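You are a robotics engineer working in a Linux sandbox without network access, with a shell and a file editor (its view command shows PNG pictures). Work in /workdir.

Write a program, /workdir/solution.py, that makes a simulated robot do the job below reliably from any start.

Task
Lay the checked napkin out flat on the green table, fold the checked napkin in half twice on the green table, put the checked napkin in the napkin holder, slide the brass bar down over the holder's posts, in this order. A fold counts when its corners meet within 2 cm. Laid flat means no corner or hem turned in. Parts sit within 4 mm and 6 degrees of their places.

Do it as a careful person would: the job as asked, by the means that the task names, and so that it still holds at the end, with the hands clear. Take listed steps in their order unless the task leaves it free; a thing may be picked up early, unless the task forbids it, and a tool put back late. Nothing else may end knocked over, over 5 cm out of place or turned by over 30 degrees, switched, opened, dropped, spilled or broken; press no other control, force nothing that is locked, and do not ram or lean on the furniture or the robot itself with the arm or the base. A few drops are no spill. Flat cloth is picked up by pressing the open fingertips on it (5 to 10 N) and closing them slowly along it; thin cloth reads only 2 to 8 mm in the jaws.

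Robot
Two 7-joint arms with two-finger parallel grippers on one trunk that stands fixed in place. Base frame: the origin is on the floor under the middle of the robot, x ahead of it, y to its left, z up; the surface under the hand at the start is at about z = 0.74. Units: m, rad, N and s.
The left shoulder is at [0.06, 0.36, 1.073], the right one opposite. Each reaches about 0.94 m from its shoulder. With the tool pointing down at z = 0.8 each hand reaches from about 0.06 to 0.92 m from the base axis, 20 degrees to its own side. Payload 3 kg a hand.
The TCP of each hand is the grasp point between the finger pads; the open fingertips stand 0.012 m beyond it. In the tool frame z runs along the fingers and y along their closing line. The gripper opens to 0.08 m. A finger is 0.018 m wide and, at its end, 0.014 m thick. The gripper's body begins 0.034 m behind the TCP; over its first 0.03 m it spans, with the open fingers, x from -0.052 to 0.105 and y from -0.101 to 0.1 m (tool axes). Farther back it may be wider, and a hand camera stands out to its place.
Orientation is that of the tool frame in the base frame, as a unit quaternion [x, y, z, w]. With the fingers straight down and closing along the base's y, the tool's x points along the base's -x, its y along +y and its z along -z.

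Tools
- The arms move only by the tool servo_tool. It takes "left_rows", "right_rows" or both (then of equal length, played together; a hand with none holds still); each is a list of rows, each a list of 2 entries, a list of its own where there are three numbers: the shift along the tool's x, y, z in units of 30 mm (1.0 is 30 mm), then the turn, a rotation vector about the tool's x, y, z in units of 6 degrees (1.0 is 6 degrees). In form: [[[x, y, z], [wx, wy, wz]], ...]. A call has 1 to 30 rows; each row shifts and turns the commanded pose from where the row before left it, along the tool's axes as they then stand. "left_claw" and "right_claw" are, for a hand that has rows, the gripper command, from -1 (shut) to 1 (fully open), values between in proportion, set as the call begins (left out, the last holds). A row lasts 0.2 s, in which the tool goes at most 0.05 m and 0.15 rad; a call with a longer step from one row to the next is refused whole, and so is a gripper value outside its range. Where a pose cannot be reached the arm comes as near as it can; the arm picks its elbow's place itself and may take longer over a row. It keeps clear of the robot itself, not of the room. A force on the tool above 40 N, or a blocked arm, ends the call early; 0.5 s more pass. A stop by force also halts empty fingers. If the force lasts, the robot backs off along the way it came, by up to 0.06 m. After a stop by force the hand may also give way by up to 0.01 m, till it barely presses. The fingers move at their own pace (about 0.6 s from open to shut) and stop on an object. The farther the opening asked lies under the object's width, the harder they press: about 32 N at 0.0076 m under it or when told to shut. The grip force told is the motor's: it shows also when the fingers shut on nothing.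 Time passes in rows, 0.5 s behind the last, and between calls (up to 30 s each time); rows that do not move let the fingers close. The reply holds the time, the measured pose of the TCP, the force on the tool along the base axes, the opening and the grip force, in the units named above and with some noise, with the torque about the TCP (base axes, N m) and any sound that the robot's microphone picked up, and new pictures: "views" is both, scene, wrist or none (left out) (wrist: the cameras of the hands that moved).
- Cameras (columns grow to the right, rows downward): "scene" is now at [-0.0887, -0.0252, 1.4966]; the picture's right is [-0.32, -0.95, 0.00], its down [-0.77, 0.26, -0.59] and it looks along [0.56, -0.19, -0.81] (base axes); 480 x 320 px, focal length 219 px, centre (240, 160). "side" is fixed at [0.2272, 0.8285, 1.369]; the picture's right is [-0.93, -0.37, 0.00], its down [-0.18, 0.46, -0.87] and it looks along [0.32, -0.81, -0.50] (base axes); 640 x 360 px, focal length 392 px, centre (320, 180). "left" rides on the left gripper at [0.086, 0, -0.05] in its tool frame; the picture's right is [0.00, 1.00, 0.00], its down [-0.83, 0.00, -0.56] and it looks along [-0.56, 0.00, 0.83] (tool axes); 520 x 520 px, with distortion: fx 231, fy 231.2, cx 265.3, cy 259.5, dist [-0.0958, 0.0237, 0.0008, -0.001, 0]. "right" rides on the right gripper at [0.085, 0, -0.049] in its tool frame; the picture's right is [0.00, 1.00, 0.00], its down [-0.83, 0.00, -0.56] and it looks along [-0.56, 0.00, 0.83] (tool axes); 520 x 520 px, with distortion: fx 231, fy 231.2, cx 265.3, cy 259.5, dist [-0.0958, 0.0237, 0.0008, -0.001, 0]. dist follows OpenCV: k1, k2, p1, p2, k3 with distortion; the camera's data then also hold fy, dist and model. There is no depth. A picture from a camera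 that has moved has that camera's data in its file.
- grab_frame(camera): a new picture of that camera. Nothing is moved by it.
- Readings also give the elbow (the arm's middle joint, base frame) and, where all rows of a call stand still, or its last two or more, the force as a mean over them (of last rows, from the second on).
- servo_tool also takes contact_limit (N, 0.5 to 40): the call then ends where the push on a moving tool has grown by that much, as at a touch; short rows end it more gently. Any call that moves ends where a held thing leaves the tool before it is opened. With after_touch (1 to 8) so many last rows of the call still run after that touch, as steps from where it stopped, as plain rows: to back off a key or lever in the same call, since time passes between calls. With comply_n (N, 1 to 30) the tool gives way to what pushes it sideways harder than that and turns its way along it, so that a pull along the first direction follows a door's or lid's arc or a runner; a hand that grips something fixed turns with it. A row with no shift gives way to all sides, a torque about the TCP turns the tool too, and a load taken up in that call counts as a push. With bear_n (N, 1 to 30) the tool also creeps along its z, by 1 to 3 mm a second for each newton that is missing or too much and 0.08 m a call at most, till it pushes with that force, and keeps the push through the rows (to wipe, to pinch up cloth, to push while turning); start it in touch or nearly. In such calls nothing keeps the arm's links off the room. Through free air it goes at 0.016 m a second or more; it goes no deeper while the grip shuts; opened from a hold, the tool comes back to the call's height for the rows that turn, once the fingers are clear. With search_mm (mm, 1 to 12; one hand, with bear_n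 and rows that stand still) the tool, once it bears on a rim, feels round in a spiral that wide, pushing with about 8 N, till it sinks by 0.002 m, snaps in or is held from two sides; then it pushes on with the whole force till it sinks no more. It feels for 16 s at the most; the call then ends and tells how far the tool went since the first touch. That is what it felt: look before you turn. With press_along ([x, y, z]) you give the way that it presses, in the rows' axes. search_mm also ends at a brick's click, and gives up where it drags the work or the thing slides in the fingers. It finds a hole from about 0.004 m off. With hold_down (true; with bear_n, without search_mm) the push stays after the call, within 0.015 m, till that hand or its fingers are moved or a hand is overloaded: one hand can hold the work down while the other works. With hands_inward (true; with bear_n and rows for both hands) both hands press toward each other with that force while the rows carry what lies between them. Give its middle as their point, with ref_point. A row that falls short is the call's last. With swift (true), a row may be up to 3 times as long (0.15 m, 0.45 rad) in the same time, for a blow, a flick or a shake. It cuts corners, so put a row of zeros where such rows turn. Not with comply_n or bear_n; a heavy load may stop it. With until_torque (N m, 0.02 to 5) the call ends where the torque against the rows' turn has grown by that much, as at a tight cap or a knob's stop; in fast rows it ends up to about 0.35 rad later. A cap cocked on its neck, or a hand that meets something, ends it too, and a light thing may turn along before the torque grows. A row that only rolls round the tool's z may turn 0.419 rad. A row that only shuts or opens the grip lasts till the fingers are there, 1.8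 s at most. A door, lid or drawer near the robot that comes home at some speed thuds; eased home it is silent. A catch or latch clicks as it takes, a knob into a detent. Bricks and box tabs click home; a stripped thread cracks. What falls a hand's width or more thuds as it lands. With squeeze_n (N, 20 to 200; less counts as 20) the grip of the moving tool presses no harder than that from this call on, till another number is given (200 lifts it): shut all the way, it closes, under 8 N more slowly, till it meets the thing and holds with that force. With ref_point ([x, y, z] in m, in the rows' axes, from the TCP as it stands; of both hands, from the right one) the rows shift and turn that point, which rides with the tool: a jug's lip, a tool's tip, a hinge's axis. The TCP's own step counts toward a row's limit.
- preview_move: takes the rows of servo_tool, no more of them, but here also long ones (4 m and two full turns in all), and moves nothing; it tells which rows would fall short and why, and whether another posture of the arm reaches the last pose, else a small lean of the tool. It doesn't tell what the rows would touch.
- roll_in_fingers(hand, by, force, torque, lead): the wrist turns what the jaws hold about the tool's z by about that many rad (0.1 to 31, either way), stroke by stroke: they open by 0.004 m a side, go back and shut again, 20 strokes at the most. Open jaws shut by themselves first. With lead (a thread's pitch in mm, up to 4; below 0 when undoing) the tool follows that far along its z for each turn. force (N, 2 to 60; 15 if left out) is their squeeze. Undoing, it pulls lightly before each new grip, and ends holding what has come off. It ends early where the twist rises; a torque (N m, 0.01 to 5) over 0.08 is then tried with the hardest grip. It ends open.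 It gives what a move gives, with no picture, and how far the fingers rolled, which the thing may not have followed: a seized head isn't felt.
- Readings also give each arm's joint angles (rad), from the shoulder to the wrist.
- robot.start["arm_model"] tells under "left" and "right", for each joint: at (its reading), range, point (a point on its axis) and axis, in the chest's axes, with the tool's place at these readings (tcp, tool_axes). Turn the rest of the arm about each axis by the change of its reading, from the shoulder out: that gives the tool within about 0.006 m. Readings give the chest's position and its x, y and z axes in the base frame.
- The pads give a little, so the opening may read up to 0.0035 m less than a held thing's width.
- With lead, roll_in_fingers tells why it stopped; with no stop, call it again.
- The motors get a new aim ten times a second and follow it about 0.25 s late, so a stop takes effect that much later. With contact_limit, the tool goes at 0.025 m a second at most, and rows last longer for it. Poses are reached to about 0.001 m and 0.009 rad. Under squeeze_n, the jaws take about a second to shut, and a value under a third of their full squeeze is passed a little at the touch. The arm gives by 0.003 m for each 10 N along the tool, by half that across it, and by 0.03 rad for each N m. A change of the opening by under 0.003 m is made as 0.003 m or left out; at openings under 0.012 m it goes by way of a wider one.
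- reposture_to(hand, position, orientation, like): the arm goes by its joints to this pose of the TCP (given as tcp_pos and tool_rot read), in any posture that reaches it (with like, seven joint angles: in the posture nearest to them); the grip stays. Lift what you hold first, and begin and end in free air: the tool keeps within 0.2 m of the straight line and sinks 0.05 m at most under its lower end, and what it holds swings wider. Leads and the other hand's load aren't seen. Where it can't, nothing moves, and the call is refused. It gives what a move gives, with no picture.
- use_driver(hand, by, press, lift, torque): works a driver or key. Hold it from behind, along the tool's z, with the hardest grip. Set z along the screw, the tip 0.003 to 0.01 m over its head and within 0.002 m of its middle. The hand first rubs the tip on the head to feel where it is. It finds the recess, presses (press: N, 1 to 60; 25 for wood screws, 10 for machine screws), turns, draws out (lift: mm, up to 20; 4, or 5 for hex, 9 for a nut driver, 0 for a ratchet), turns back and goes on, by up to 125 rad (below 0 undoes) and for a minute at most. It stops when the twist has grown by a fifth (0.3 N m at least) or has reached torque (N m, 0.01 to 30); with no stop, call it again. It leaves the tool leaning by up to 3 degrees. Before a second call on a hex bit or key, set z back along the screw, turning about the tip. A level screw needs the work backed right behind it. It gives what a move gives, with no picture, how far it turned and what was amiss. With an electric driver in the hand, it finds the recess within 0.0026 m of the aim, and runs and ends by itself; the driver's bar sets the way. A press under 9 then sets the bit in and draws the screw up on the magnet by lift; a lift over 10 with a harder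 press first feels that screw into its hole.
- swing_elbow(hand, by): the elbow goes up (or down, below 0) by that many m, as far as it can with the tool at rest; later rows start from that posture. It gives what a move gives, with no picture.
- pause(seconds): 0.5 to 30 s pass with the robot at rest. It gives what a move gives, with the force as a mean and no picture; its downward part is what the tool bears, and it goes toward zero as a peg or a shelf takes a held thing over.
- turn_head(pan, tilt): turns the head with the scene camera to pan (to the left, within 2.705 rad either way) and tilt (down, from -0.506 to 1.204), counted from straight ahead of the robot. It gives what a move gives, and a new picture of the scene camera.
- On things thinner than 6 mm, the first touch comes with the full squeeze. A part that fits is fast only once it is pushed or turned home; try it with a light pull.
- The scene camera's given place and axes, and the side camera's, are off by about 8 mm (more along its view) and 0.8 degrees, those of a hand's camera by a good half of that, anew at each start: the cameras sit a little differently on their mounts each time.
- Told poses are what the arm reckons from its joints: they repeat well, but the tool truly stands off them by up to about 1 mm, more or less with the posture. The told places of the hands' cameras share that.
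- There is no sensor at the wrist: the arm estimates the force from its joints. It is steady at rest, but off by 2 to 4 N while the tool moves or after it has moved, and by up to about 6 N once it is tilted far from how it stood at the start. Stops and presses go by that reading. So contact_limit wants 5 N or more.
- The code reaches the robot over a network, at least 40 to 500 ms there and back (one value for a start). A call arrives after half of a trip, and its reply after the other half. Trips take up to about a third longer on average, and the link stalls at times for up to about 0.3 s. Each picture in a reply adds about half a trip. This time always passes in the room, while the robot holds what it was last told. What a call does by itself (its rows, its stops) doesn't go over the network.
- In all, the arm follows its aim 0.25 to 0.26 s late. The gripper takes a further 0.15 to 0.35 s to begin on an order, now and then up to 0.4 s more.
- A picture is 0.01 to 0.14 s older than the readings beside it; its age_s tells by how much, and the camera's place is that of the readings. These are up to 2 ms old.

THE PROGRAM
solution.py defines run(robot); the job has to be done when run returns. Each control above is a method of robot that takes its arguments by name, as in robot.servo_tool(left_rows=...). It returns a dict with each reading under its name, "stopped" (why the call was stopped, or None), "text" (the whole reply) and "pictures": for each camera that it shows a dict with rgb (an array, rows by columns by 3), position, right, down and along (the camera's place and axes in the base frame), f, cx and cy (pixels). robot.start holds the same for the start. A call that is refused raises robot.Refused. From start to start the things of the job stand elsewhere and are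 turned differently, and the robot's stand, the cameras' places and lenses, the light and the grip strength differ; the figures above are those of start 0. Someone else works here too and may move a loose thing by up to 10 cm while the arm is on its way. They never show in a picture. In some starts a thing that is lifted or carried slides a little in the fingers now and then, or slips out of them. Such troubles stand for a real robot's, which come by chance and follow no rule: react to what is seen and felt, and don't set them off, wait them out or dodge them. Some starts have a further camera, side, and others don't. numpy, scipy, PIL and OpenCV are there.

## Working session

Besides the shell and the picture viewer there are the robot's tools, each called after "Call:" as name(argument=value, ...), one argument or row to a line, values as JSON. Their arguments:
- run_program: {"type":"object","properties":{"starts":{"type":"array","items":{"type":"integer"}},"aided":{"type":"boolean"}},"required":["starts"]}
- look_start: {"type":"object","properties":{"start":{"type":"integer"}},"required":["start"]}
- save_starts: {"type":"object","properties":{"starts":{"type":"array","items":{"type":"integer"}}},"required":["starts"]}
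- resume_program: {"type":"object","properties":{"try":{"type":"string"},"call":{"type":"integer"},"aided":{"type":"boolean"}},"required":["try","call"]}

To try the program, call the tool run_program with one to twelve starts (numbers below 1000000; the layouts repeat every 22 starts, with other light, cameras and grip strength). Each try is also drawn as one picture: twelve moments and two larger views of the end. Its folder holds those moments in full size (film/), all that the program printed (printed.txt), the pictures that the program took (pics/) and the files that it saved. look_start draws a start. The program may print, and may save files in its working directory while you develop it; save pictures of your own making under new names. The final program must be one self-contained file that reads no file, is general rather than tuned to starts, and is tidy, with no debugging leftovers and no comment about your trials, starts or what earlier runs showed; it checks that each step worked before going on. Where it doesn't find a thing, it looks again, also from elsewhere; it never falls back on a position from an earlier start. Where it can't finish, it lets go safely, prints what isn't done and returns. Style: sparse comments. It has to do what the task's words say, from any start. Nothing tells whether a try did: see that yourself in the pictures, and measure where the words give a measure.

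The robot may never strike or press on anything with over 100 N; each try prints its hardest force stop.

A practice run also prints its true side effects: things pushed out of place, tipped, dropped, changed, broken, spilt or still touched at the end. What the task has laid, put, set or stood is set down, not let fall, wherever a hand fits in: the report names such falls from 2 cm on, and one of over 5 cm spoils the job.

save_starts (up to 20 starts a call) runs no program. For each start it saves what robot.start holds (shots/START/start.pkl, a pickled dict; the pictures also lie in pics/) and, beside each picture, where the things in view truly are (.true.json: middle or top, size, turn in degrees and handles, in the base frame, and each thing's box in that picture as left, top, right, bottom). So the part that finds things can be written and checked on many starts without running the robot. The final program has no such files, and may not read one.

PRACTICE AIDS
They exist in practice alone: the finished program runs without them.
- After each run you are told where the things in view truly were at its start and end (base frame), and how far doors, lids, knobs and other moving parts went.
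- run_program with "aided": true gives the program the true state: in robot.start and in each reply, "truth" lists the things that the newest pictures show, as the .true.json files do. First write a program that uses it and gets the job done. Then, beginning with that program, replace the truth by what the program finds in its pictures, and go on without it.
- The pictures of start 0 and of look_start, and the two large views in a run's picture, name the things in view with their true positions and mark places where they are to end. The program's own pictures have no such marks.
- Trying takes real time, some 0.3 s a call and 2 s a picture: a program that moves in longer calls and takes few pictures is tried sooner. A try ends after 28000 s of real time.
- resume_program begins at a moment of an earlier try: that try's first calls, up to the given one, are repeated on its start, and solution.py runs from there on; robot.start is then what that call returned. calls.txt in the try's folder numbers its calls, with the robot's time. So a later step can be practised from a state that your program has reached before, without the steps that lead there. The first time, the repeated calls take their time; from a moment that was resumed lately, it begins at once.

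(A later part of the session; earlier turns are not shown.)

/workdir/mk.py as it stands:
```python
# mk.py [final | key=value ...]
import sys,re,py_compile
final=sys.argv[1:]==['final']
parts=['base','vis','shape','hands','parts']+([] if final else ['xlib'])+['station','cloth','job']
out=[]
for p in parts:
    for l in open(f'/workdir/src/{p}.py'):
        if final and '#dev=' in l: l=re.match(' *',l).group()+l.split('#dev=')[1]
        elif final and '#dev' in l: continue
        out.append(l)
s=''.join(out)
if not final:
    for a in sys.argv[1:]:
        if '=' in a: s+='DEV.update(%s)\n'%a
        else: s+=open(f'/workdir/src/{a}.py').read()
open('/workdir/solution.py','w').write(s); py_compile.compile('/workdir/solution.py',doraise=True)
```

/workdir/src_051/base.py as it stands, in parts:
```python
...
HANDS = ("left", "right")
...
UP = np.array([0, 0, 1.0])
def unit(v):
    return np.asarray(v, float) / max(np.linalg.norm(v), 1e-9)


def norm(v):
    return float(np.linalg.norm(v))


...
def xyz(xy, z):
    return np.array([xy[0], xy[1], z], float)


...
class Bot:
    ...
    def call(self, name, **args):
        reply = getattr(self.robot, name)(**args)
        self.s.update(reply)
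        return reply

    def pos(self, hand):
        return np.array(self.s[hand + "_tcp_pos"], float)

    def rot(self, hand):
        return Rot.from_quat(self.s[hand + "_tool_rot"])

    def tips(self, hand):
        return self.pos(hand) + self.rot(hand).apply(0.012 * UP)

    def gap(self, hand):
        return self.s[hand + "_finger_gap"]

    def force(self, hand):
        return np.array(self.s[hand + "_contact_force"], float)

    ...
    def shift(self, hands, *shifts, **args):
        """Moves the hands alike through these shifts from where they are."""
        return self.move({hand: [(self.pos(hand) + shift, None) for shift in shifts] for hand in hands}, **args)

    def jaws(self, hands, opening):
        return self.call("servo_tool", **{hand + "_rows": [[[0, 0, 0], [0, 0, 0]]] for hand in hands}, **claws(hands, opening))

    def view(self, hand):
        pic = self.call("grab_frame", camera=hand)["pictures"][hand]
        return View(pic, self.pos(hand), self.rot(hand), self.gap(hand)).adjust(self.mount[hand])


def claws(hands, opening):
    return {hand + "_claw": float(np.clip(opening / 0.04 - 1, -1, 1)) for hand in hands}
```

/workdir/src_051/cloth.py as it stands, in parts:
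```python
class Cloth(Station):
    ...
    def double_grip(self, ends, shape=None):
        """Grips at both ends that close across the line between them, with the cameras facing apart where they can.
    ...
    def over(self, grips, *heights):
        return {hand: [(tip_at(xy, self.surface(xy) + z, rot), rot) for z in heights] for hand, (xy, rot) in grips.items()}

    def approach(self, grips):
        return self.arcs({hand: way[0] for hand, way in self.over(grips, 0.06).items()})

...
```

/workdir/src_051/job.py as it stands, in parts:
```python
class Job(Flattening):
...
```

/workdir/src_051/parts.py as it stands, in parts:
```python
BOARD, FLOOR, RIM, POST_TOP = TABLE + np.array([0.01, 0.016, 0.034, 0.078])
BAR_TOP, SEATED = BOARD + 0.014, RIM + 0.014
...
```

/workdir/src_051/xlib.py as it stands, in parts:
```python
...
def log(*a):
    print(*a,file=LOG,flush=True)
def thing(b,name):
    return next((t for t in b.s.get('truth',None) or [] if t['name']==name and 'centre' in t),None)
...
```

```bash
cd /workdir && cat > src/xpinch.py <<'E'
def sides(b):
    b.call('grab_frame',camera='scene'); n=thing(b,'checked napkin')
    if not n: b.view('right'); n=thing(b,'checked napkin')
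    k=np.array(n['own_corners'])[:,:2]; c=k.mean(0)
    L=sorted([p for p in k if (p-c)@W<0],key=lambda p:p@U); R=sorted([p for p in k if (p-c)@W>0],key=lambda p:p@U)
    return dict(left=L,right=R)
def roll(b,h): return 1000*b.rot(h).apply([0,1,0])[2]
def tq(b,h): return np.array(b.s[h+'_torque'])@b.rot(h).apply([1,0,0])
def press(j,grips,g,F,balance=True):
    b=j.bot
    b.move(j.over(grips,.011,.006,.006),step=.03,**claws(grips,g))
    b.move(j.over(grips,.0055),step=.03)
    r0={h:(roll(b,h),tq(b,h)) for h in grips}; aim={h:roll(b,h) for h in grips}
    b.move({h:(b.pos(h)-(.0045+.00025*(F-4))*UP,None) for h in grips},step=.003)
    for i in range(6):
        lacks={h:F-b.force(h)[2] for h in grips}; off={h:(roll(b,h)-aim[h])*balance for h in grips}
        if all(abs(l)<1+.1*F for l in lacks.values()) and max(map(abs,off.values()))<1.2: break
        goals={h:(b.pos(h)-np.clip(.00025*l,-.004,.004)*UP,b.rot(h)*Rot.from_rotvec([-off[h]/1000,0,0])) for h,l in lacks.items()}
        for h in grips: aim[h]+=off[h]
        b.move(goals,step=.002)
    return r0,{h:(roll(b,h),tq(b,h),b.force(h)[2],i) for h in grips}
def pinch_bench(j,plan):
    b=j.bot; S=sides(b); first=True
    for g,F,mode in plan:
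        mid={h:(S[h][0]+S[h][1])/2 for h in HANDS}; w=unit(mid['right']-mid['left'])
        grips=j.double_grip([mid['left']+.035*w,mid['right']-.035*w])
        if first: b.move(j.approach(grips)); first=False
        r0,r1=press(j,grips,g,F,mode!='raw'); t0=b.s['t']
        b.jaws(HANDS,0)
        for _ in range(2):
            if any(b.gap(h)>.008 for h in HANDS): b.jaws(HANDS,0)
        t1=b.s['t']; T=sides(b); out=[]
        for h in HANDS:
            u=unit(S[h][1]-S[h][0]); d=[1000*(T[h][i]-S[h][i])@u for i in (0,1)]
            out.append('%s len%.0f d%+.0f%+.0f mis%+.0f g%.1f F%.0f>%.0f roll%+.0f>%+.0f>%+.0f tq%+.2f'%(h[0],1000*norm(S[h][1]-S[h][0]),*d,2000*((T[h][0]+T[h][1])/2-b.tips(h)[:2])@u,1000*b.gap(h),r1[h][2],b.force(h)[2],r0[h][0],r1[h][0],roll(b,h),r1[h][1]-r0[h][1]))
        log('PB g%.0f F%d %s it%d %.0fs |'%(1000*g,F,mode,r1['left'][3],t1-t0),' | '.join(out))
        b.move(j.over(grips,.007),**claws(HANDS,.025)); b.move(j.over(grips,.05))
        at=((mid['left']+mid['right'])/2-j.near)@U; i,s=(0,-1) if at>.225 else (1,1)
        ends=[T['left'][i]+.03*w-s*.02*U,T['right'][i]-.03*w-s*.02*U]
        grips=j.double_grip(ends)
        b.move(j.over(grips,.05,.011,.005,.003,.001,.0),step=.04,**claws(HANDS,.012))
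        move=s*.08*U+W*(.165-((mid['left']+mid['right'])/2-j.near)@W)
        b.shift(HANDS,xyz(move,0),step=.01); f=b.force('left')[2],b.force('right')[2]; b.shift(HANDS,.03*UP); S=sides(b)
        log('   reset',s,'%.3f'%at,f)
    b.shift(HANDS,.06*UP)
E
cat > src/x1.py <<'E'
def run(robot):
    j=Job(robot); j.holder=(np.array([.442,-.02,RIM]),90); j.bar=(np.array([.277,-.02,BAR_TOP]),90); j.front=.2; j.near=np.array([.293,-.351])
    pinch_bench(j,[(.045,14,'bal'),(.045,14,'bal'),(.045,8,'bal'),(.06,14,'bal'),(.03,14,'bal'),(.045,22,'bal')]*2)
E
python3 - <<'E'
from scipy.spatial.transform import Rotation as Rot
r=Rot.from_quat([0,1,0,0]); print((r*Rot.from_rotvec([.01,0,0])).apply([0,1,0]))
E
python3 mk.py xpinch x1 guard
```

```text
[ 0.          0.99995    -0.00999983]
```

Call:
resume_program(
  try="024_start2",
  call=215,
  aided=true,
)

```text
start 2: the program ran to its end; ended at 489 s after 12 calls; force stops 0; side effects: none; picture: runs/055_start2/film.png
truly, at the start (base frame, m): checked napkin middle [0.547, -0.731, 0.76], its own corners [[0.65, -0.701, 0.741], [0.567, -0.777, 0.741], [0.573, -0.781, 0.778], [0.492, -0.62, 0.741]], 26% lying open; green table top [0.596, -0.3, 0.74], turned -90.0 degrees; napkin holder top [0.442, -0.02, 0.756], turned -90.0 degrees; brass bar middle [0.277, -0.02, 0.757], turned -90.0 degrees; napkin holder middle [0.442, -0.02, 0.784], turned -90.0 degrees; slim maple board middle [0.405, -0.02, 0.745], turned -90.0 degrees
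truly, at the end (base frame, m): checked napkin middle [0.562, -0.393, 0.743], its own corners [[0.61, -0.176, 0.741], [0.356, -0.321, 0.741], [0.517, -0.609, 0.741], [0.763, -0.469, 0.752]], 89% lying open; green table top [0.596, -0.3, 0.74], turned -90.0 degrees; napkin holder top [0.442, -0.02, 0.756], turned -90.0 degrees; brass bar middle [0.277, -0.02, 0.757], turned -90.0 degrees; napkin holder middle [0.442, -0.02, 0.784], turned -90.0 degrees; slim maple board middle [0.405, -0.02, 0.745], turned -90.0 degrees
CRASH
```

```bash
cd /workdir; d=$(ls -d runs/* | tail -1); cut -c1-200 $d/log.txt | head -50
```

```text
PB g45 F14 bal it3 2s | l len328 d+19-20 mis+2 g2.1 F13>12 roll+4>+1>-1 tq+0.01 | r len320 d+20-18 mis+1 g1.8 F14>13 roll+1>-1>-4 tq+0.01
CRASH Traceback (most recent call last):
  File "solution.py", line 1347, in run
    try: _run(robot)
         ~~~~^^^^^^^
  File "solution.py", line 1343, in run
    pinch_bench(j,[(.045,14,'bal'),(.045,14,'bal'),(.045,8,'bal'),(.06,14,'bal'),(.03,14,'bal'),(.045,22,'bal')]*2)
    ~~~~~~~~~~~^^^^^^^^^^^^^^^^^^^^^^^^^^^^^^^^^^^^^^^^^^^^^^^^^^^^^^^^^^^^^^^^^^^^^^^^^^^^^^^^^^^^^^^^^^^^^^^^^^^^
  File "solution.py", line 1336, in pinch_bench
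    b.move(j.over(grips,.05,.011,.005,.003,.001,.0),step=.04,**claws(HANDS,.012))
           ~~~~~~^^^^^^^^^^^^^^^^^^^^^^^^^^^^^^^^^^
  File "solution.py", line 795, in over
    return {hand: [(tip_at(xy, self.surface(xy) + z, rot), rot) for z in heights] for hand, (xy, rot) in grips.items()}
                                                                                                         ^^^^^^^^^^^
AttributeError: 'NoneType' object has no attribute 'items'
```

```bash
cd /workdir; ls; wc -l src/*.py; cat src/base.py; cat src/cloth.py
```

```text
__pycache__
bs.sh
dev.py
ed.py
fake.py
feat.pkl
last.sh
lastn.sh
lk.py
locks
lv.py
mk.py
mk.sh
mo.py
mont.py
mounts44.npy
old
pics
pin.py
q.sh
queue.txt
rep.sh
runs
seq.py
sheet.py
shots
solution.py
src
src_011
src_016
src_021
src_044
src_051
start0
sum.py
surv.pkl
t1.py
t10.py
t11.py
t12.py
t2.py
t3.py
t4.py
t5.py
t6.py
t7.py
t8.py
t9.py
v
  165 src/base.py
  309 src/cloth.py
    5 src/guard.py
   31 src/hands.py
  228 src/job.py
  127 src/parts.py
  120 src/shape.py
  150 src/station.py
  113 src/vis.py
    3 src/x1.py
   20 src/xgrip.py
   52 src/xlib.py
   45 src/xpinch.py
 1368 total
import itertools

import cv2
import numpy as np
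from scipy import ndimage, optimize
from scipy.spatial.transform import Rotation as Rot

TABLE = 0.74
HANDS = ("left", "right")
SHOULDER = {"left": np.array([0.06, 0.36]), "right": np.array([0.06, -0.36])}
SHOULDER_HEIGHT = 1.073
WRIST_MIDDLE = {"left": -45.0, "right": 45.0}
DOWN = Rot.from_quat([0, 1, 0, 0])
UP = np.array([0, 0, 1.0])


def unit(v):
    return np.asarray(v, float) / max(np.linalg.norm(v), 1e-9)


def norm(v):
    return float(np.linalg.norm(v))


def heading(v):
    return float(np.degrees(np.arctan2(v[1], v[0])))


def towards(degrees):
    return np.array([np.cos(np.radians(degrees)), np.sin(np.radians(degrees))])


def wrap(degrees, period=360):
    return (degrees + period / 2) % period - period / 2


def left_of(v):
    return np.array([-v[1], v[0]])


def cross(a, b):
    return a[..., 0] * b[..., 1] - a[..., 1] * b[..., 0]


def xyz(xy, z):
    return np.array([xy[0], xy[1], z], float)


def tool(yaw=0.0, lean=(0, 0)):
    """Fingers down and turned by yaw, then their tips leant along the level vector lean (degrees)."""
    return Rot.from_rotvec([lean[1], -lean[0], 0], degrees=True) * Rot.from_euler("z", yaw, degrees=True) * DOWN


def yaw_lean(rot):
    z = rot.apply(UP)
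    lean = unit(z[:2]) * np.degrees(np.arccos(np.clip(-z[2], -1, 1)))
    upright = Rot.from_rotvec([-lean[1], lean[0], 0], degrees=True) * rot
    return heading(-upright.apply([1, 0, 0])), lean


def wrist_yaw(hand, xy, yaw):
    """The value of yaw, modulo 360, that lies within the last joint's travel at this place."""
    middle = heading(xy[:2] - SHOULDER[hand]) + WRIST_MIDDLE[hand]
    return middle + wrap(yaw - middle)


class Bot:
    def __init__(self, robot):
        self.robot = robot
        self.s = dict(robot.start)
        self.mount = {hand: np.zeros(6) for hand in HANDS}

    def call(self, name, **args):
        reply = getattr(self.robot, name)(**args)
        self.s.update(reply)
        return reply

    def pos(self, hand):
        return np.array(self.s[hand + "_tcp_pos"], float)

    def rot(self, hand):
        return Rot.from_quat(self.s[hand + "_tool_rot"])

    def tips(self, hand):
        return self.pos(hand) + self.rot(hand).apply(0.012 * UP)

    def gap(self, hand):
        return self.s[hand + "_finger_gap"]

    def force(self, hand):
        return np.array(self.s[hand + "_contact_force"], float)

    def rows(self, hand, poses, scale=1):
        p, r = self.pos(hand), self.rot(hand)
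        rows = []
        for q, s in poses:
            shift, turn = r.inv().apply(q - p), (r.inv() * s).as_rotvec()
            shift *= min(1, 0.0495 * scale / max(norm(shift), 1e-9))
            turn *= min(1, 0.148 * scale / max(norm(turn), 1e-9))
            rows.append([(shift / 0.03).tolist(), (turn / np.radians(6)).tolist()])
            p, r = p + r.apply(shift), r * Rot.from_rotvec(turn)
        return rows

    def paths(self, goals, step, turn):
        """Poses, equally many for each hand, through its list of (position, rotation), where None keeps what was."""
        legs = {}
        for hand, way in goals.items():
            p, r = self.pos(hand), self.rot(hand)
            legs[hand] = []
            for q, s in way if isinstance(way, list) else [way]:
                q, s = p if q is None else np.array(q, float), r if s is None else s
                (yaw0, lean0), (yaw1, lean1) = yaw_lean(r), yaw_lean(s)
                spin = wrist_yaw(hand, q, yaw1) - wrist_yaw(hand, p, yaw0)
                legs[hand].append((np.r_[p, yaw0, lean0], np.r_[q - p, spin, lean1 - lean0]))
                p, r = q, s
        paths = {hand: [] for hand in goals}
        for leg in zip(*legs.values()):
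            n = int(np.ceil(max(max(norm(d[:3]) / step, norm(d[3:]) / turn, 1) for _, d in leg)))
            for hand, (a, d) in zip(goals, leg):
                paths[hand] += [(v[:3], tool(v[3], v[4:])) for v in a + np.outer(np.arange(1, n + 1) / n, d)]
        return paths

    def move(self, goals, step=0.045, turn=8.0, **args):
        """Tells whether all hands arrived."""
        paths = self.paths(goals, step, turn)
        for i in range(0, max(map(len, paths.values())), 30):
            reply = self.call("servo_tool", **{h + "_rows": self.rows(h, p[i:i + 30]) for h, p in paths.items()}, **args)
            if reply["stopped"] or any(norm(self.pos(h) - p[i:i + 30][-1][0]) > 0.015 for h, p in paths.items()):
                return False
        return True

    def can(self, goals):
        """Tells, without moving, whether all hands would arrive."""
        rows = {hand + "_rows": self.rows(hand, path[:30], 20) for hand, path in self.paths(goals, 0.15, 30).items()}
        try:
            reply = self.robot.preview_move(**rows)
        except self.robot.Refused:
            return False
        if "fall short" in reply["text"]: log('   PREVIEW', reply["text"][:130])  #dev
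        return "fall short" not in reply["text"]

    def reposture(self, hand, p, rot):
        """Goes to this pose by the joints, with the elbow up."""
        out, sense = heading(p[:2] - SHOULDER[hand]), 1 if hand == "right" else -1
        like = np.radians([sense * out, 0, 0, 115, 0, 65, sense * (out - wrist_yaw(hand, p, yaw_lean(rot)[0]))])
        try:
            self.call("reposture_to", hand=hand, position=list(p), orientation=rot.as_quat().tolist(), like=like.tolist())
        except self.robot.Refused:
            return False
        return True

    def shift(self, hands, *shifts, **args):
        """Moves the hands alike through these shifts from where they are."""
        return self.move({hand: [(self.pos(hand) + shift, None) for shift in shifts] for hand in hands}, **args)

    def jaws(self, hands, opening):
        return self.call("servo_tool", **{hand + "_rows": [[[0, 0, 0], [0, 0, 0]]] for hand in hands}, **claws(hands, opening))

    def view(self, hand):
        pic = self.call("grab_frame", camera=hand)["pictures"][hand]
        return View(pic, self.pos(hand), self.rot(hand), self.gap(hand)).adjust(self.mount[hand])


def claws(hands, opening):
    return {hand + "_claw": float(np.clip(opening / 0.04 - 1, -1, 1)) for hand in hands}


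class Cloth(Station):
    """The ways to handle cloth. Grips give, for each hand, the fingertips' place and the rotation."""

    def __init__(self, robot):
        super().__init__(robot)
        self.missed = []

    def grip(self, hand, xy, yaw, partner=None):
        """The grip at this place, or None if the hand can't set both fingertips down there."""
        rot = stance(hand, xyz(xy, self.surface(xy) + 0.012), yaw, partner)
        if xy[0] < self.front + 0.02 or abs(rot.apply([0, 1, 0])[2]) > 0.03 or norm(yaw_lean(rot)[1]) > 28:
            return None
        return (np.array(xy), rot) if self.is_clear([(tip_at(xy, self.surface(xy), rot), rot)]) else None

    def single_grip(self, xy, closing):
        yaw = either_way("right", xy, closing)
        return self.grip("right", xy, yaw) or self.grip("right", xy, comfortable("right", xy, yaw + 180))

    def double_grip(self, ends, shape=None):
        """Grips at both ends that close across the line between them, with the cameras facing apart where they can.
        Given the outline, they may turn and shift a little to get a hold."""
        chord, slack = heading(ends[1] - ends[0]), (0, 15, -15, 30, -30) if shape else (0,)
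        if not -135 < chord < -20 or norm(ends[1] - SHOULDER["right"]) < 0.39:
            return None
        grips = {}
        for hand, end, other, yaws in zip(HANDS, ends, ends[::-1], ((chord, chord - 180), (chord + 180, chord))):
            for yaw in (comfortable(hand, end, yaw + off) for off in slack for yaw in yaws):
                if not grips.get(hand) and abs(wrap(yaw - chord, 180)) < max(slack) + 5 and self.grip(hand, end, yaw, other):
                    grips[hand] = self.grip(hand, shape.bite(end, yaw + 90) if shape else end, yaw, other)
            if not grips.get(hand):
                return None
        return grips if not shape or norm(grips["left"][0] - grips["right"][0]) > 0.16 else None

    def over(self, grips, *heights):
        return {hand: [(tip_at(xy, self.surface(xy) + z, rot), rot) for z in heights] for hand, (xy, rot) in grips.items()}

    def approach(self, grips):
        return self.arcs({hand: way[0] for hand, way in self.over(grips, 0.06).items()})

    def reachable(self, grips):
        return bool(grips) and self.fits({hand: self.approach(grips)[hand] + way for hand, way in self.over(grips, 0.004).items()})

    def touch(self, grips, opening, forces):
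        """Sets the fingertips on the cloth, each hand with its force."""
        bot = self.bot
        if not bot.move(self.approach(grips), **claws(grips, opening)):
            return False
        bot.move(self.over(grips, 0.02, 0.011, 0.006, 0.004, 0.0025, 0.001), step=0.015)
        for _ in range(8):
            lacks = {hand: force - bot.force(hand)[2] for hand, force in zip(grips, forces)}
            if all(abs(lack) < 1 + 0.15 * force for lack, force in zip(lacks.values(), forces)):
                break
            bot.move({hand: (bot.pos(hand) - np.clip(0.00022 * lack, -0.003, 0.003) * UP, None) for hand, lack in lacks.items()}, step=0.001)
        st(bot, 'touch')  #dev
        return True

    def holds(self, hands, least=0.0008):
        return all(self.bot.gap(hand) > least for hand in hands)

    def pinch(self, grips, gaps=(BITE,), forces=(8, 8), anchor=(0, 0), least=0.0008):
        """Gathers cloth between the fingertips, closing through these gaps, and lifts it a little.
        With an anchor, a level direction, the finger on that side stays put while the other one comes to it."""
        bot, anchor = self.bot, xyz(anchor, 0)
        if not self.touch(grips, gaps[0], forces):
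            self.missed += [xy for xy, _ in grips.values()]
            return False
        for wider, gap in zip(gaps, [*gaps[1:], 0]):
            if anchor.any():
                bot.shift(grips, *np.outer((0.3, 0.7, 1, 1), anchor) * (wider - max(gap, 0.004)) / 2, **claws(grips, gap))
            else:
                bot.jaws(grips, gap)
        for _ in range(3):
            if any(bot.gap(hand) > 0.008 for hand in grips):
                bot.jaws(grips, 0)
        st(bot, 'shut')  #dev
        held = self.holds(grips, least)
        bot.shift(grips, held * (0.03 * UP + 0.02 * anchor), step=0.01)
        st(bot, 'lift')  #dev
        if held and self.holds(grips):
            self.missed = []
            return True
        log('MISS')  #dev
        self.missed += [xy for hand, (xy, _) in grips.items() if not self.holds([hand], least)]
        bot.move(self.over(grips, 0.006), step=0.01)
        self.let_go(grips, gaps[0])
        return False

    def let_go(self, hands, opening=0.07, away=(0, 0)):
        self.bot.jaws(hands, opening)
        self.bot.shift(hands, xyz(away, 0) * 0.015 + 0.01 * UP, xyz(away, 0) * 0.03 + 0.05 * UP, step=0.02)

    def stroke(self, grip, goal, force, turn=0, opening=0.08):
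        """Presses the right fingertips on the cloth and slides it over the table, until they are at the goal."""
        bot = self.bot
        if self.touch({"right": grip}, opening, [force]):
            goal = bot.pos("right") + xyz(goal - grip[0], 0), level(turn) * grip[1]
            bot.move({"right": goal}, step=0.009, turn=4, **({"bear_n": force} if turn else {}))
            st(bot, 'stroked')  #dev
            bot.shift(["right"], 0.05 * UP, step=0.025)

    def chord(self):
        return (self.bot.tips("right") - self.bot.tips("left"))[:2]

    def abreast(self, stations):
        """Ways for both hands through stations: the left fingertips' place and height, and the heading to the right ones."""
        ways = {hand: [] for hand in HANDS}
        for left, z, across in stations:
            ends = left, left + norm(self.chord()) * towards(across)
            for hand, xy, other in zip(HANDS, ends, ends[::-1]):
                yaw = yaw_lean(self.bot.rot(hand))[0] + across - heading(self.chord())
                rot = stance(hand, xyz(xy, TABLE + z + 0.012), comfortable(hand, xy, yaw), other)
                ways[hand].append((tip_at(xy, TABLE + z, rot), rot))
        return ways

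    def carry(self, stations, step):
        return self.bot.move(self.abreast(stations), step=step)

    def lay(self, ways, step):
        """Goes down these ways; after a stop it still goes on to their ends, so that nothing is let go from high up."""
        if not self.bot.move(ways, step=step):
            self.bot.move({hand: way[-1] for hand, way in ways.items()}, step=step)
        st(self.bot, 'laid')  #dev

    def first_fitting(self, plans):
        """The first of these lists of stations that both hands can go through."""
        return next((stations for stations in plans if self.fits(self.abreast(stations))), plans[-1])


class Flattening(Cloth):
    """Opens the napkin step by step: by one tip while no hem shows, then by the ends of a hem."""

    def __init__(self, robot):
        super().__init__(robot)
        self.moves_left = 80
        self.moves_left = DEV['moves']  #dev
        self.released, self.trailing = [], np.zeros(2)

    def doubt(self, xy):
        return sum(norm(xy - other) < 0.015 for other in self.missed)

    def corners(self, shape):
        """Near left, near right, far right and far left."""
        return shape.corners(-U - W)

    def trail(self, shape, tips):
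        """Lifts the napkin by one tip and lays it down trailing, with its lowest corner on the track."""
        bot, options = self.bot, []
        middle = [dict(at=shape.centre - 0.045 * towards(a), inward=towards(a), score=-1) for a in (0, 45, 90, 135)]
        for tip in tips + middle:
            closing = heading(tip["inward"])
            grip = self.single_grip(shape.bite(tip["at"] + 0.045 * tip["inward"], closing), closing)
            if grip:
                cramped = max(0.43 - norm(grip[0] - SHOULDER["right"]), 0)
                worth = tip["score"] + 3 * norm(tip["at"] - shape.centre) - 0.5 * self.doubt(grip[0]) - 5 * cramped
                options.append((worth - 0.7 * tip.get("held", 0), grip, tip["score"]))
        if not options:
            raise Failed("the napkin lies out of reach")
        _, grip, score = max(options, key=lambda option: option[0])
        draw(shape, tips, 'trail', [grip[0]])  #dev
        if not self.pinch({"right": grip}):
            return
        way, tail = towards(-68), self.track(0.19, 0.015)
        stations = [xyz(tail + s * way, TABLE + z) for s, z in ((-0.12, 0.47), (0.01, 0.37), (0.26, 0.09), (0.35, 0.03), (0.39, 0.017))]
        poses = [(p, stance("right", p, 25)) for p in stations]
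        bot.move({"right": [(bot.pos("right") + 0.2 * UP, None), poses[0]]})
        self.lay({"right": poses[1:]}, 0.035)
        self.released, self.trailing = [(bot.pos("right")[:2], score)], np.zeros(2)
        self.let_go(["right"], away=way)
        self.napkin = tail + 0.2 * way

    def pairs(self, shape, tips, diagonals):
        """Ways to hold the napkin in two hands, the most promising first."""
        offers = []
        for a, b, odds in shape.hems(tips):
            along = unit(b["at"] - a["at"])
            odds -= (1.5 if shape.share > 0.6 else 0.5) * (left_of(along) @ self.trailing)
            offers.append((a, b, odds, [(0.024, inset) for inset in (0.04, 0.055, 0.07)]))
        for a, b in itertools.combinations(tips if diagonals else [], 2):
            if norm(b["at"] - a["at"]) > 0.32:
                offers.append((a, b, 2 * (a["score"] + b["score"]) + 10 * min(norm(b["at"] - a["at"]), 0.4) - 7.5, [(0.04, 0)]))
        pairs = []
        for a, b, odds, insets in sorted(offers, key=lambda offer: -offer[2])[:8]:
            along = unit(b["at"] - a["at"])
            for short, inset in insets[:1 if shape.share < 0.55 else 3]:
                ends = [(tip["at"] + short * sense * along + inset * left_of(along), tip["score"]) for tip, sense in ((a, 1), (b, -1))]
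                ends, scores = zip(*sorted(ends, key=lambda end: end[0] @ towards(-75)))
                grips = self.double_grip(ends, shape)
                if grips:
                    odds -= 1.5 * sum(self.doubt(xy) for xy, _ in grips.values())
                    break
            pairs.append(dict(odds=odds, ends=ends, scores=scores, grips=grips, hem=inset > 0, body=np.sign((ends[1] - ends[0]) @ along)))
        return sorted(pairs, key=lambda pair: -pair["odds"] - 1.2 * bool(pair["grips"]))

    def raise_taut(self, height, most):
        """Lifts what both hands hold and draws the right hand away until it is taut."""
        bot, left, clear = self.bot, self.bot.tips("left")[:2], self.track(0.2, 0)
        self.carry([(left + 0.3 * (clear - left), 0.4 * height, heading(self.chord())), (clear, height, ACROSS)], 0.045)
        out = xyz(unit(self.chord()), 0)
        if most > norm(self.chord()) and self.holds(HANDS):
            if not bot.shift(["right"], out * (most - norm(self.chord())), step=0.01, contact_limit=6):
                bot.shift(["right"], -0.01 * out)
        log('   span %.3f' % norm(self.chord()))  #dev

    def spread(self, pair, opened, body):
        """Hangs the napkin between both hands and lays it down, trailing toward the far end (body 1) or the near end (-1)."""
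        if not self.pinch(pair["grips"]):
            return False
        height = 0.3 if opened else 0.35
        self.raise_taut(height, 0.32 if opened else 0.41)
        way = ((0, height), (0.025, height - 0.035), (height - 0.08, 0.075), (height, 0.04), (0.41, 0.025), (0.44, 0.008))
        stations = self.first_fitting([[(self.track(scale * (0.44 - s if body > 0 else s), across), z, ACROSS) for s, z in way]
                                       for scale in (1, 0.95, 0.88, 0.8) for across in (0.024, 0.045)])
        log('   stations', stations[0][0], stations[-1][0])  #dev
        self.carry(stations[:1], 0.035)
        self.lay(self.abreast(stations[1:]), 0.025)
        self.released = [(self.bot.pos(hand)[:2], score) for hand, score in zip(HANDS, pair["scores"])]
        self.let_go(HANDS, away=-body * U)
        self.trailing = body * U
        self.napkin = stations[-1][0] + 0.14 * (W + body * U)
        return True

    def draw_out(self, shape):
        """Draws the napkin by its trailing hem, which pulls the slack out that the grips have left."""
        corners = self.corners(shape)
        a, b = corners[2:] if self.trailing @ U > 0 else corners[:2]
        inward = left_of(unit(b - a))
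        xy = shape.inside((a + b) / 2, inward, 0.016)
        grip = self.single_grip(xy, heading(b - a))
        draw(shape, [], 'drag', [xy])  #dev
        if grip:
            self.stroke(grip, xy - 0.13 * inward, 5)
            self.napkin, self.released = shape.centre - 0.1 * inward, []

    def fetch(self, shape, pair):
        """Draws the napkin over the table by one end of the pair, until both hands can reach the pair."""
        for distance, i, turn in itertools.product(np.arange(0.04, 0.3, 0.03), (0, 1), (0, -20, 20, -40, 40, -60, 60, -80, 80)):
            xy, other = pair["ends"][i], pair["ends"][1 - i]
            out, axle = heading(xy - shape.centre), xy + 1.33 * (shape.centre - xy)
            goal = xy + distance * towards(out + turn)
            swing = wrap(heading(goal - axle) - out)
            follower = goal + norm(other - xy) * towards(heading(other - xy) + swing)
            if not (-0.01 < (goal - self.near) @ W < 0.04 and 0.05 < (goal - self.near) @ U < 0.36
                    and -115 < heading(follower - goal) < -35 and self.double_grip([goal, follower])):
                continue
            closing = heading(other - xy) + 90
            grip = self.single_grip(shape.bite(xy, closing), closing)
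            if not grip or self.doubt(grip[0]):
                continue
            draw(shape, [], 'fetch%.1f' % pair['odds'], [*pair['ends'], goal])  #dev
            if self.pinch({"right": grip}):
                rot = tool(comfortable("right", goal, yaw_lean(grip[1])[0] + swing))
                self.lay(self.over({"right": (goal, rot)}, 0.015, 0.006), 0.02)
                self.released, self.trailing = [(goal, pair["scores"][i])], np.zeros(2)
                self.let_go(["right"], away=unit(goal - axle))
                self.napkin = shape.centre + goal - xy
            return True
        return False

    def is_flat(self, shape, tips):
        corners = self.corners(shape)
        sides = np.linalg.norm(corners - np.roll(corners, 1, 0), axis=1)
        diagonals = np.linalg.norm(corners[:2] - corners[2:], axis=1)
        if shape.share > 0.9: log('flat?', sides, diagonals, '%.3f' % shape.share, np.array([min(tips, key=lambda t: norm(t['at'] - c))['blunt'] for c in corners]) * 1000, np.array([shape.halfway(*(shape.inside(p + 0.03 * left_of(unit(b - a)), unit(q - p), 0) for p, q in ((a, b), (b, a))))[1] for a, b in zip(corners, np.roll(corners, -1, 0))]))  #dev
        return sides.min() > SIDE - 0.016 and diagonals.min() > 1.414 * SIDE - 0.022 and shape.share > 0.965

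    def flatten(self, usable):
        """Goes on until the napkin lies flat and usable gives something for its outline, which is then returned."""
        stale, best, slack = 0, 0, False
        while True:
            shape = self.survey()
            tips = shape.tips()
            log('SURVEY', self.moves_left, 'share %.3f' % shape.share, 'stale', stale)  #dev
            result = self.is_flat(shape, tips) and usable(shape)
            if result:
                draw(shape, tips, 'FLAT')  #dev
                return result
            if not self.moves_left or time.time() - T0 > DEV['real']: draw(shape, tips, 'end'); self.moves_left = 0  #dev
            if not self.moves_left:
                raise Failed("the napkin did not come to lie flat")
            self.moves_left -= 1
            if slack and shape.share > 0.65:
                self.draw_out(shape)
                slack = False
                continue
            for xy, score in self.released if tips else ():
                tip = min(tips, key=lambda tip: norm(tip["at"] - xy) - 0.3 * norm(tip["at"] - shape.centre))
                tip.update(score=max(tip["score"], 0.8 * score), held=True)
            if shape.share > best + 0.08:
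                stale, best = min(stale, 1), shape.share
            opened, slack = shape.share > 0.55, False
            least = (-3.5 if stale < 9 else 9) if opened else (-3, -2.5, -1.5, 0, 9)[min(stale, 4)]
            for pair in self.pairs(shape, tips, diagonals=not stale and shape.share < 0.62)[:5]:
                log('pair %.1f' % pair['odds'], pair['hem'], pair['body'], *pair['ends'], bool(pair['grips']))  #dev
                if pair["odds"] < least:
                    continue
                if self.reachable(pair["grips"]):
                    flip = -1 if shape.share > 0.8 and stale % 3 == 0 and stale else 1
                    draw(shape, tips, ('diag' if not pair['hem'] else 'flip' if flip < 0 else 'near' if pair['body'] > 0 else 'far') + '%.1f' % pair['odds'], [g[0] for g in pair['grips'].values()])  #dev
                    opened &= pair["hem"]
                    slack = self.spread(pair, opened, flip * pair["body"] if opened else -1)
                elif pair["odds"] < -1 or not self.fetch(shape, pair):
                    continue
                stale += 1
                break
            else:
                self.trail(shape, tips)
                stale, best = 0, 0
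```

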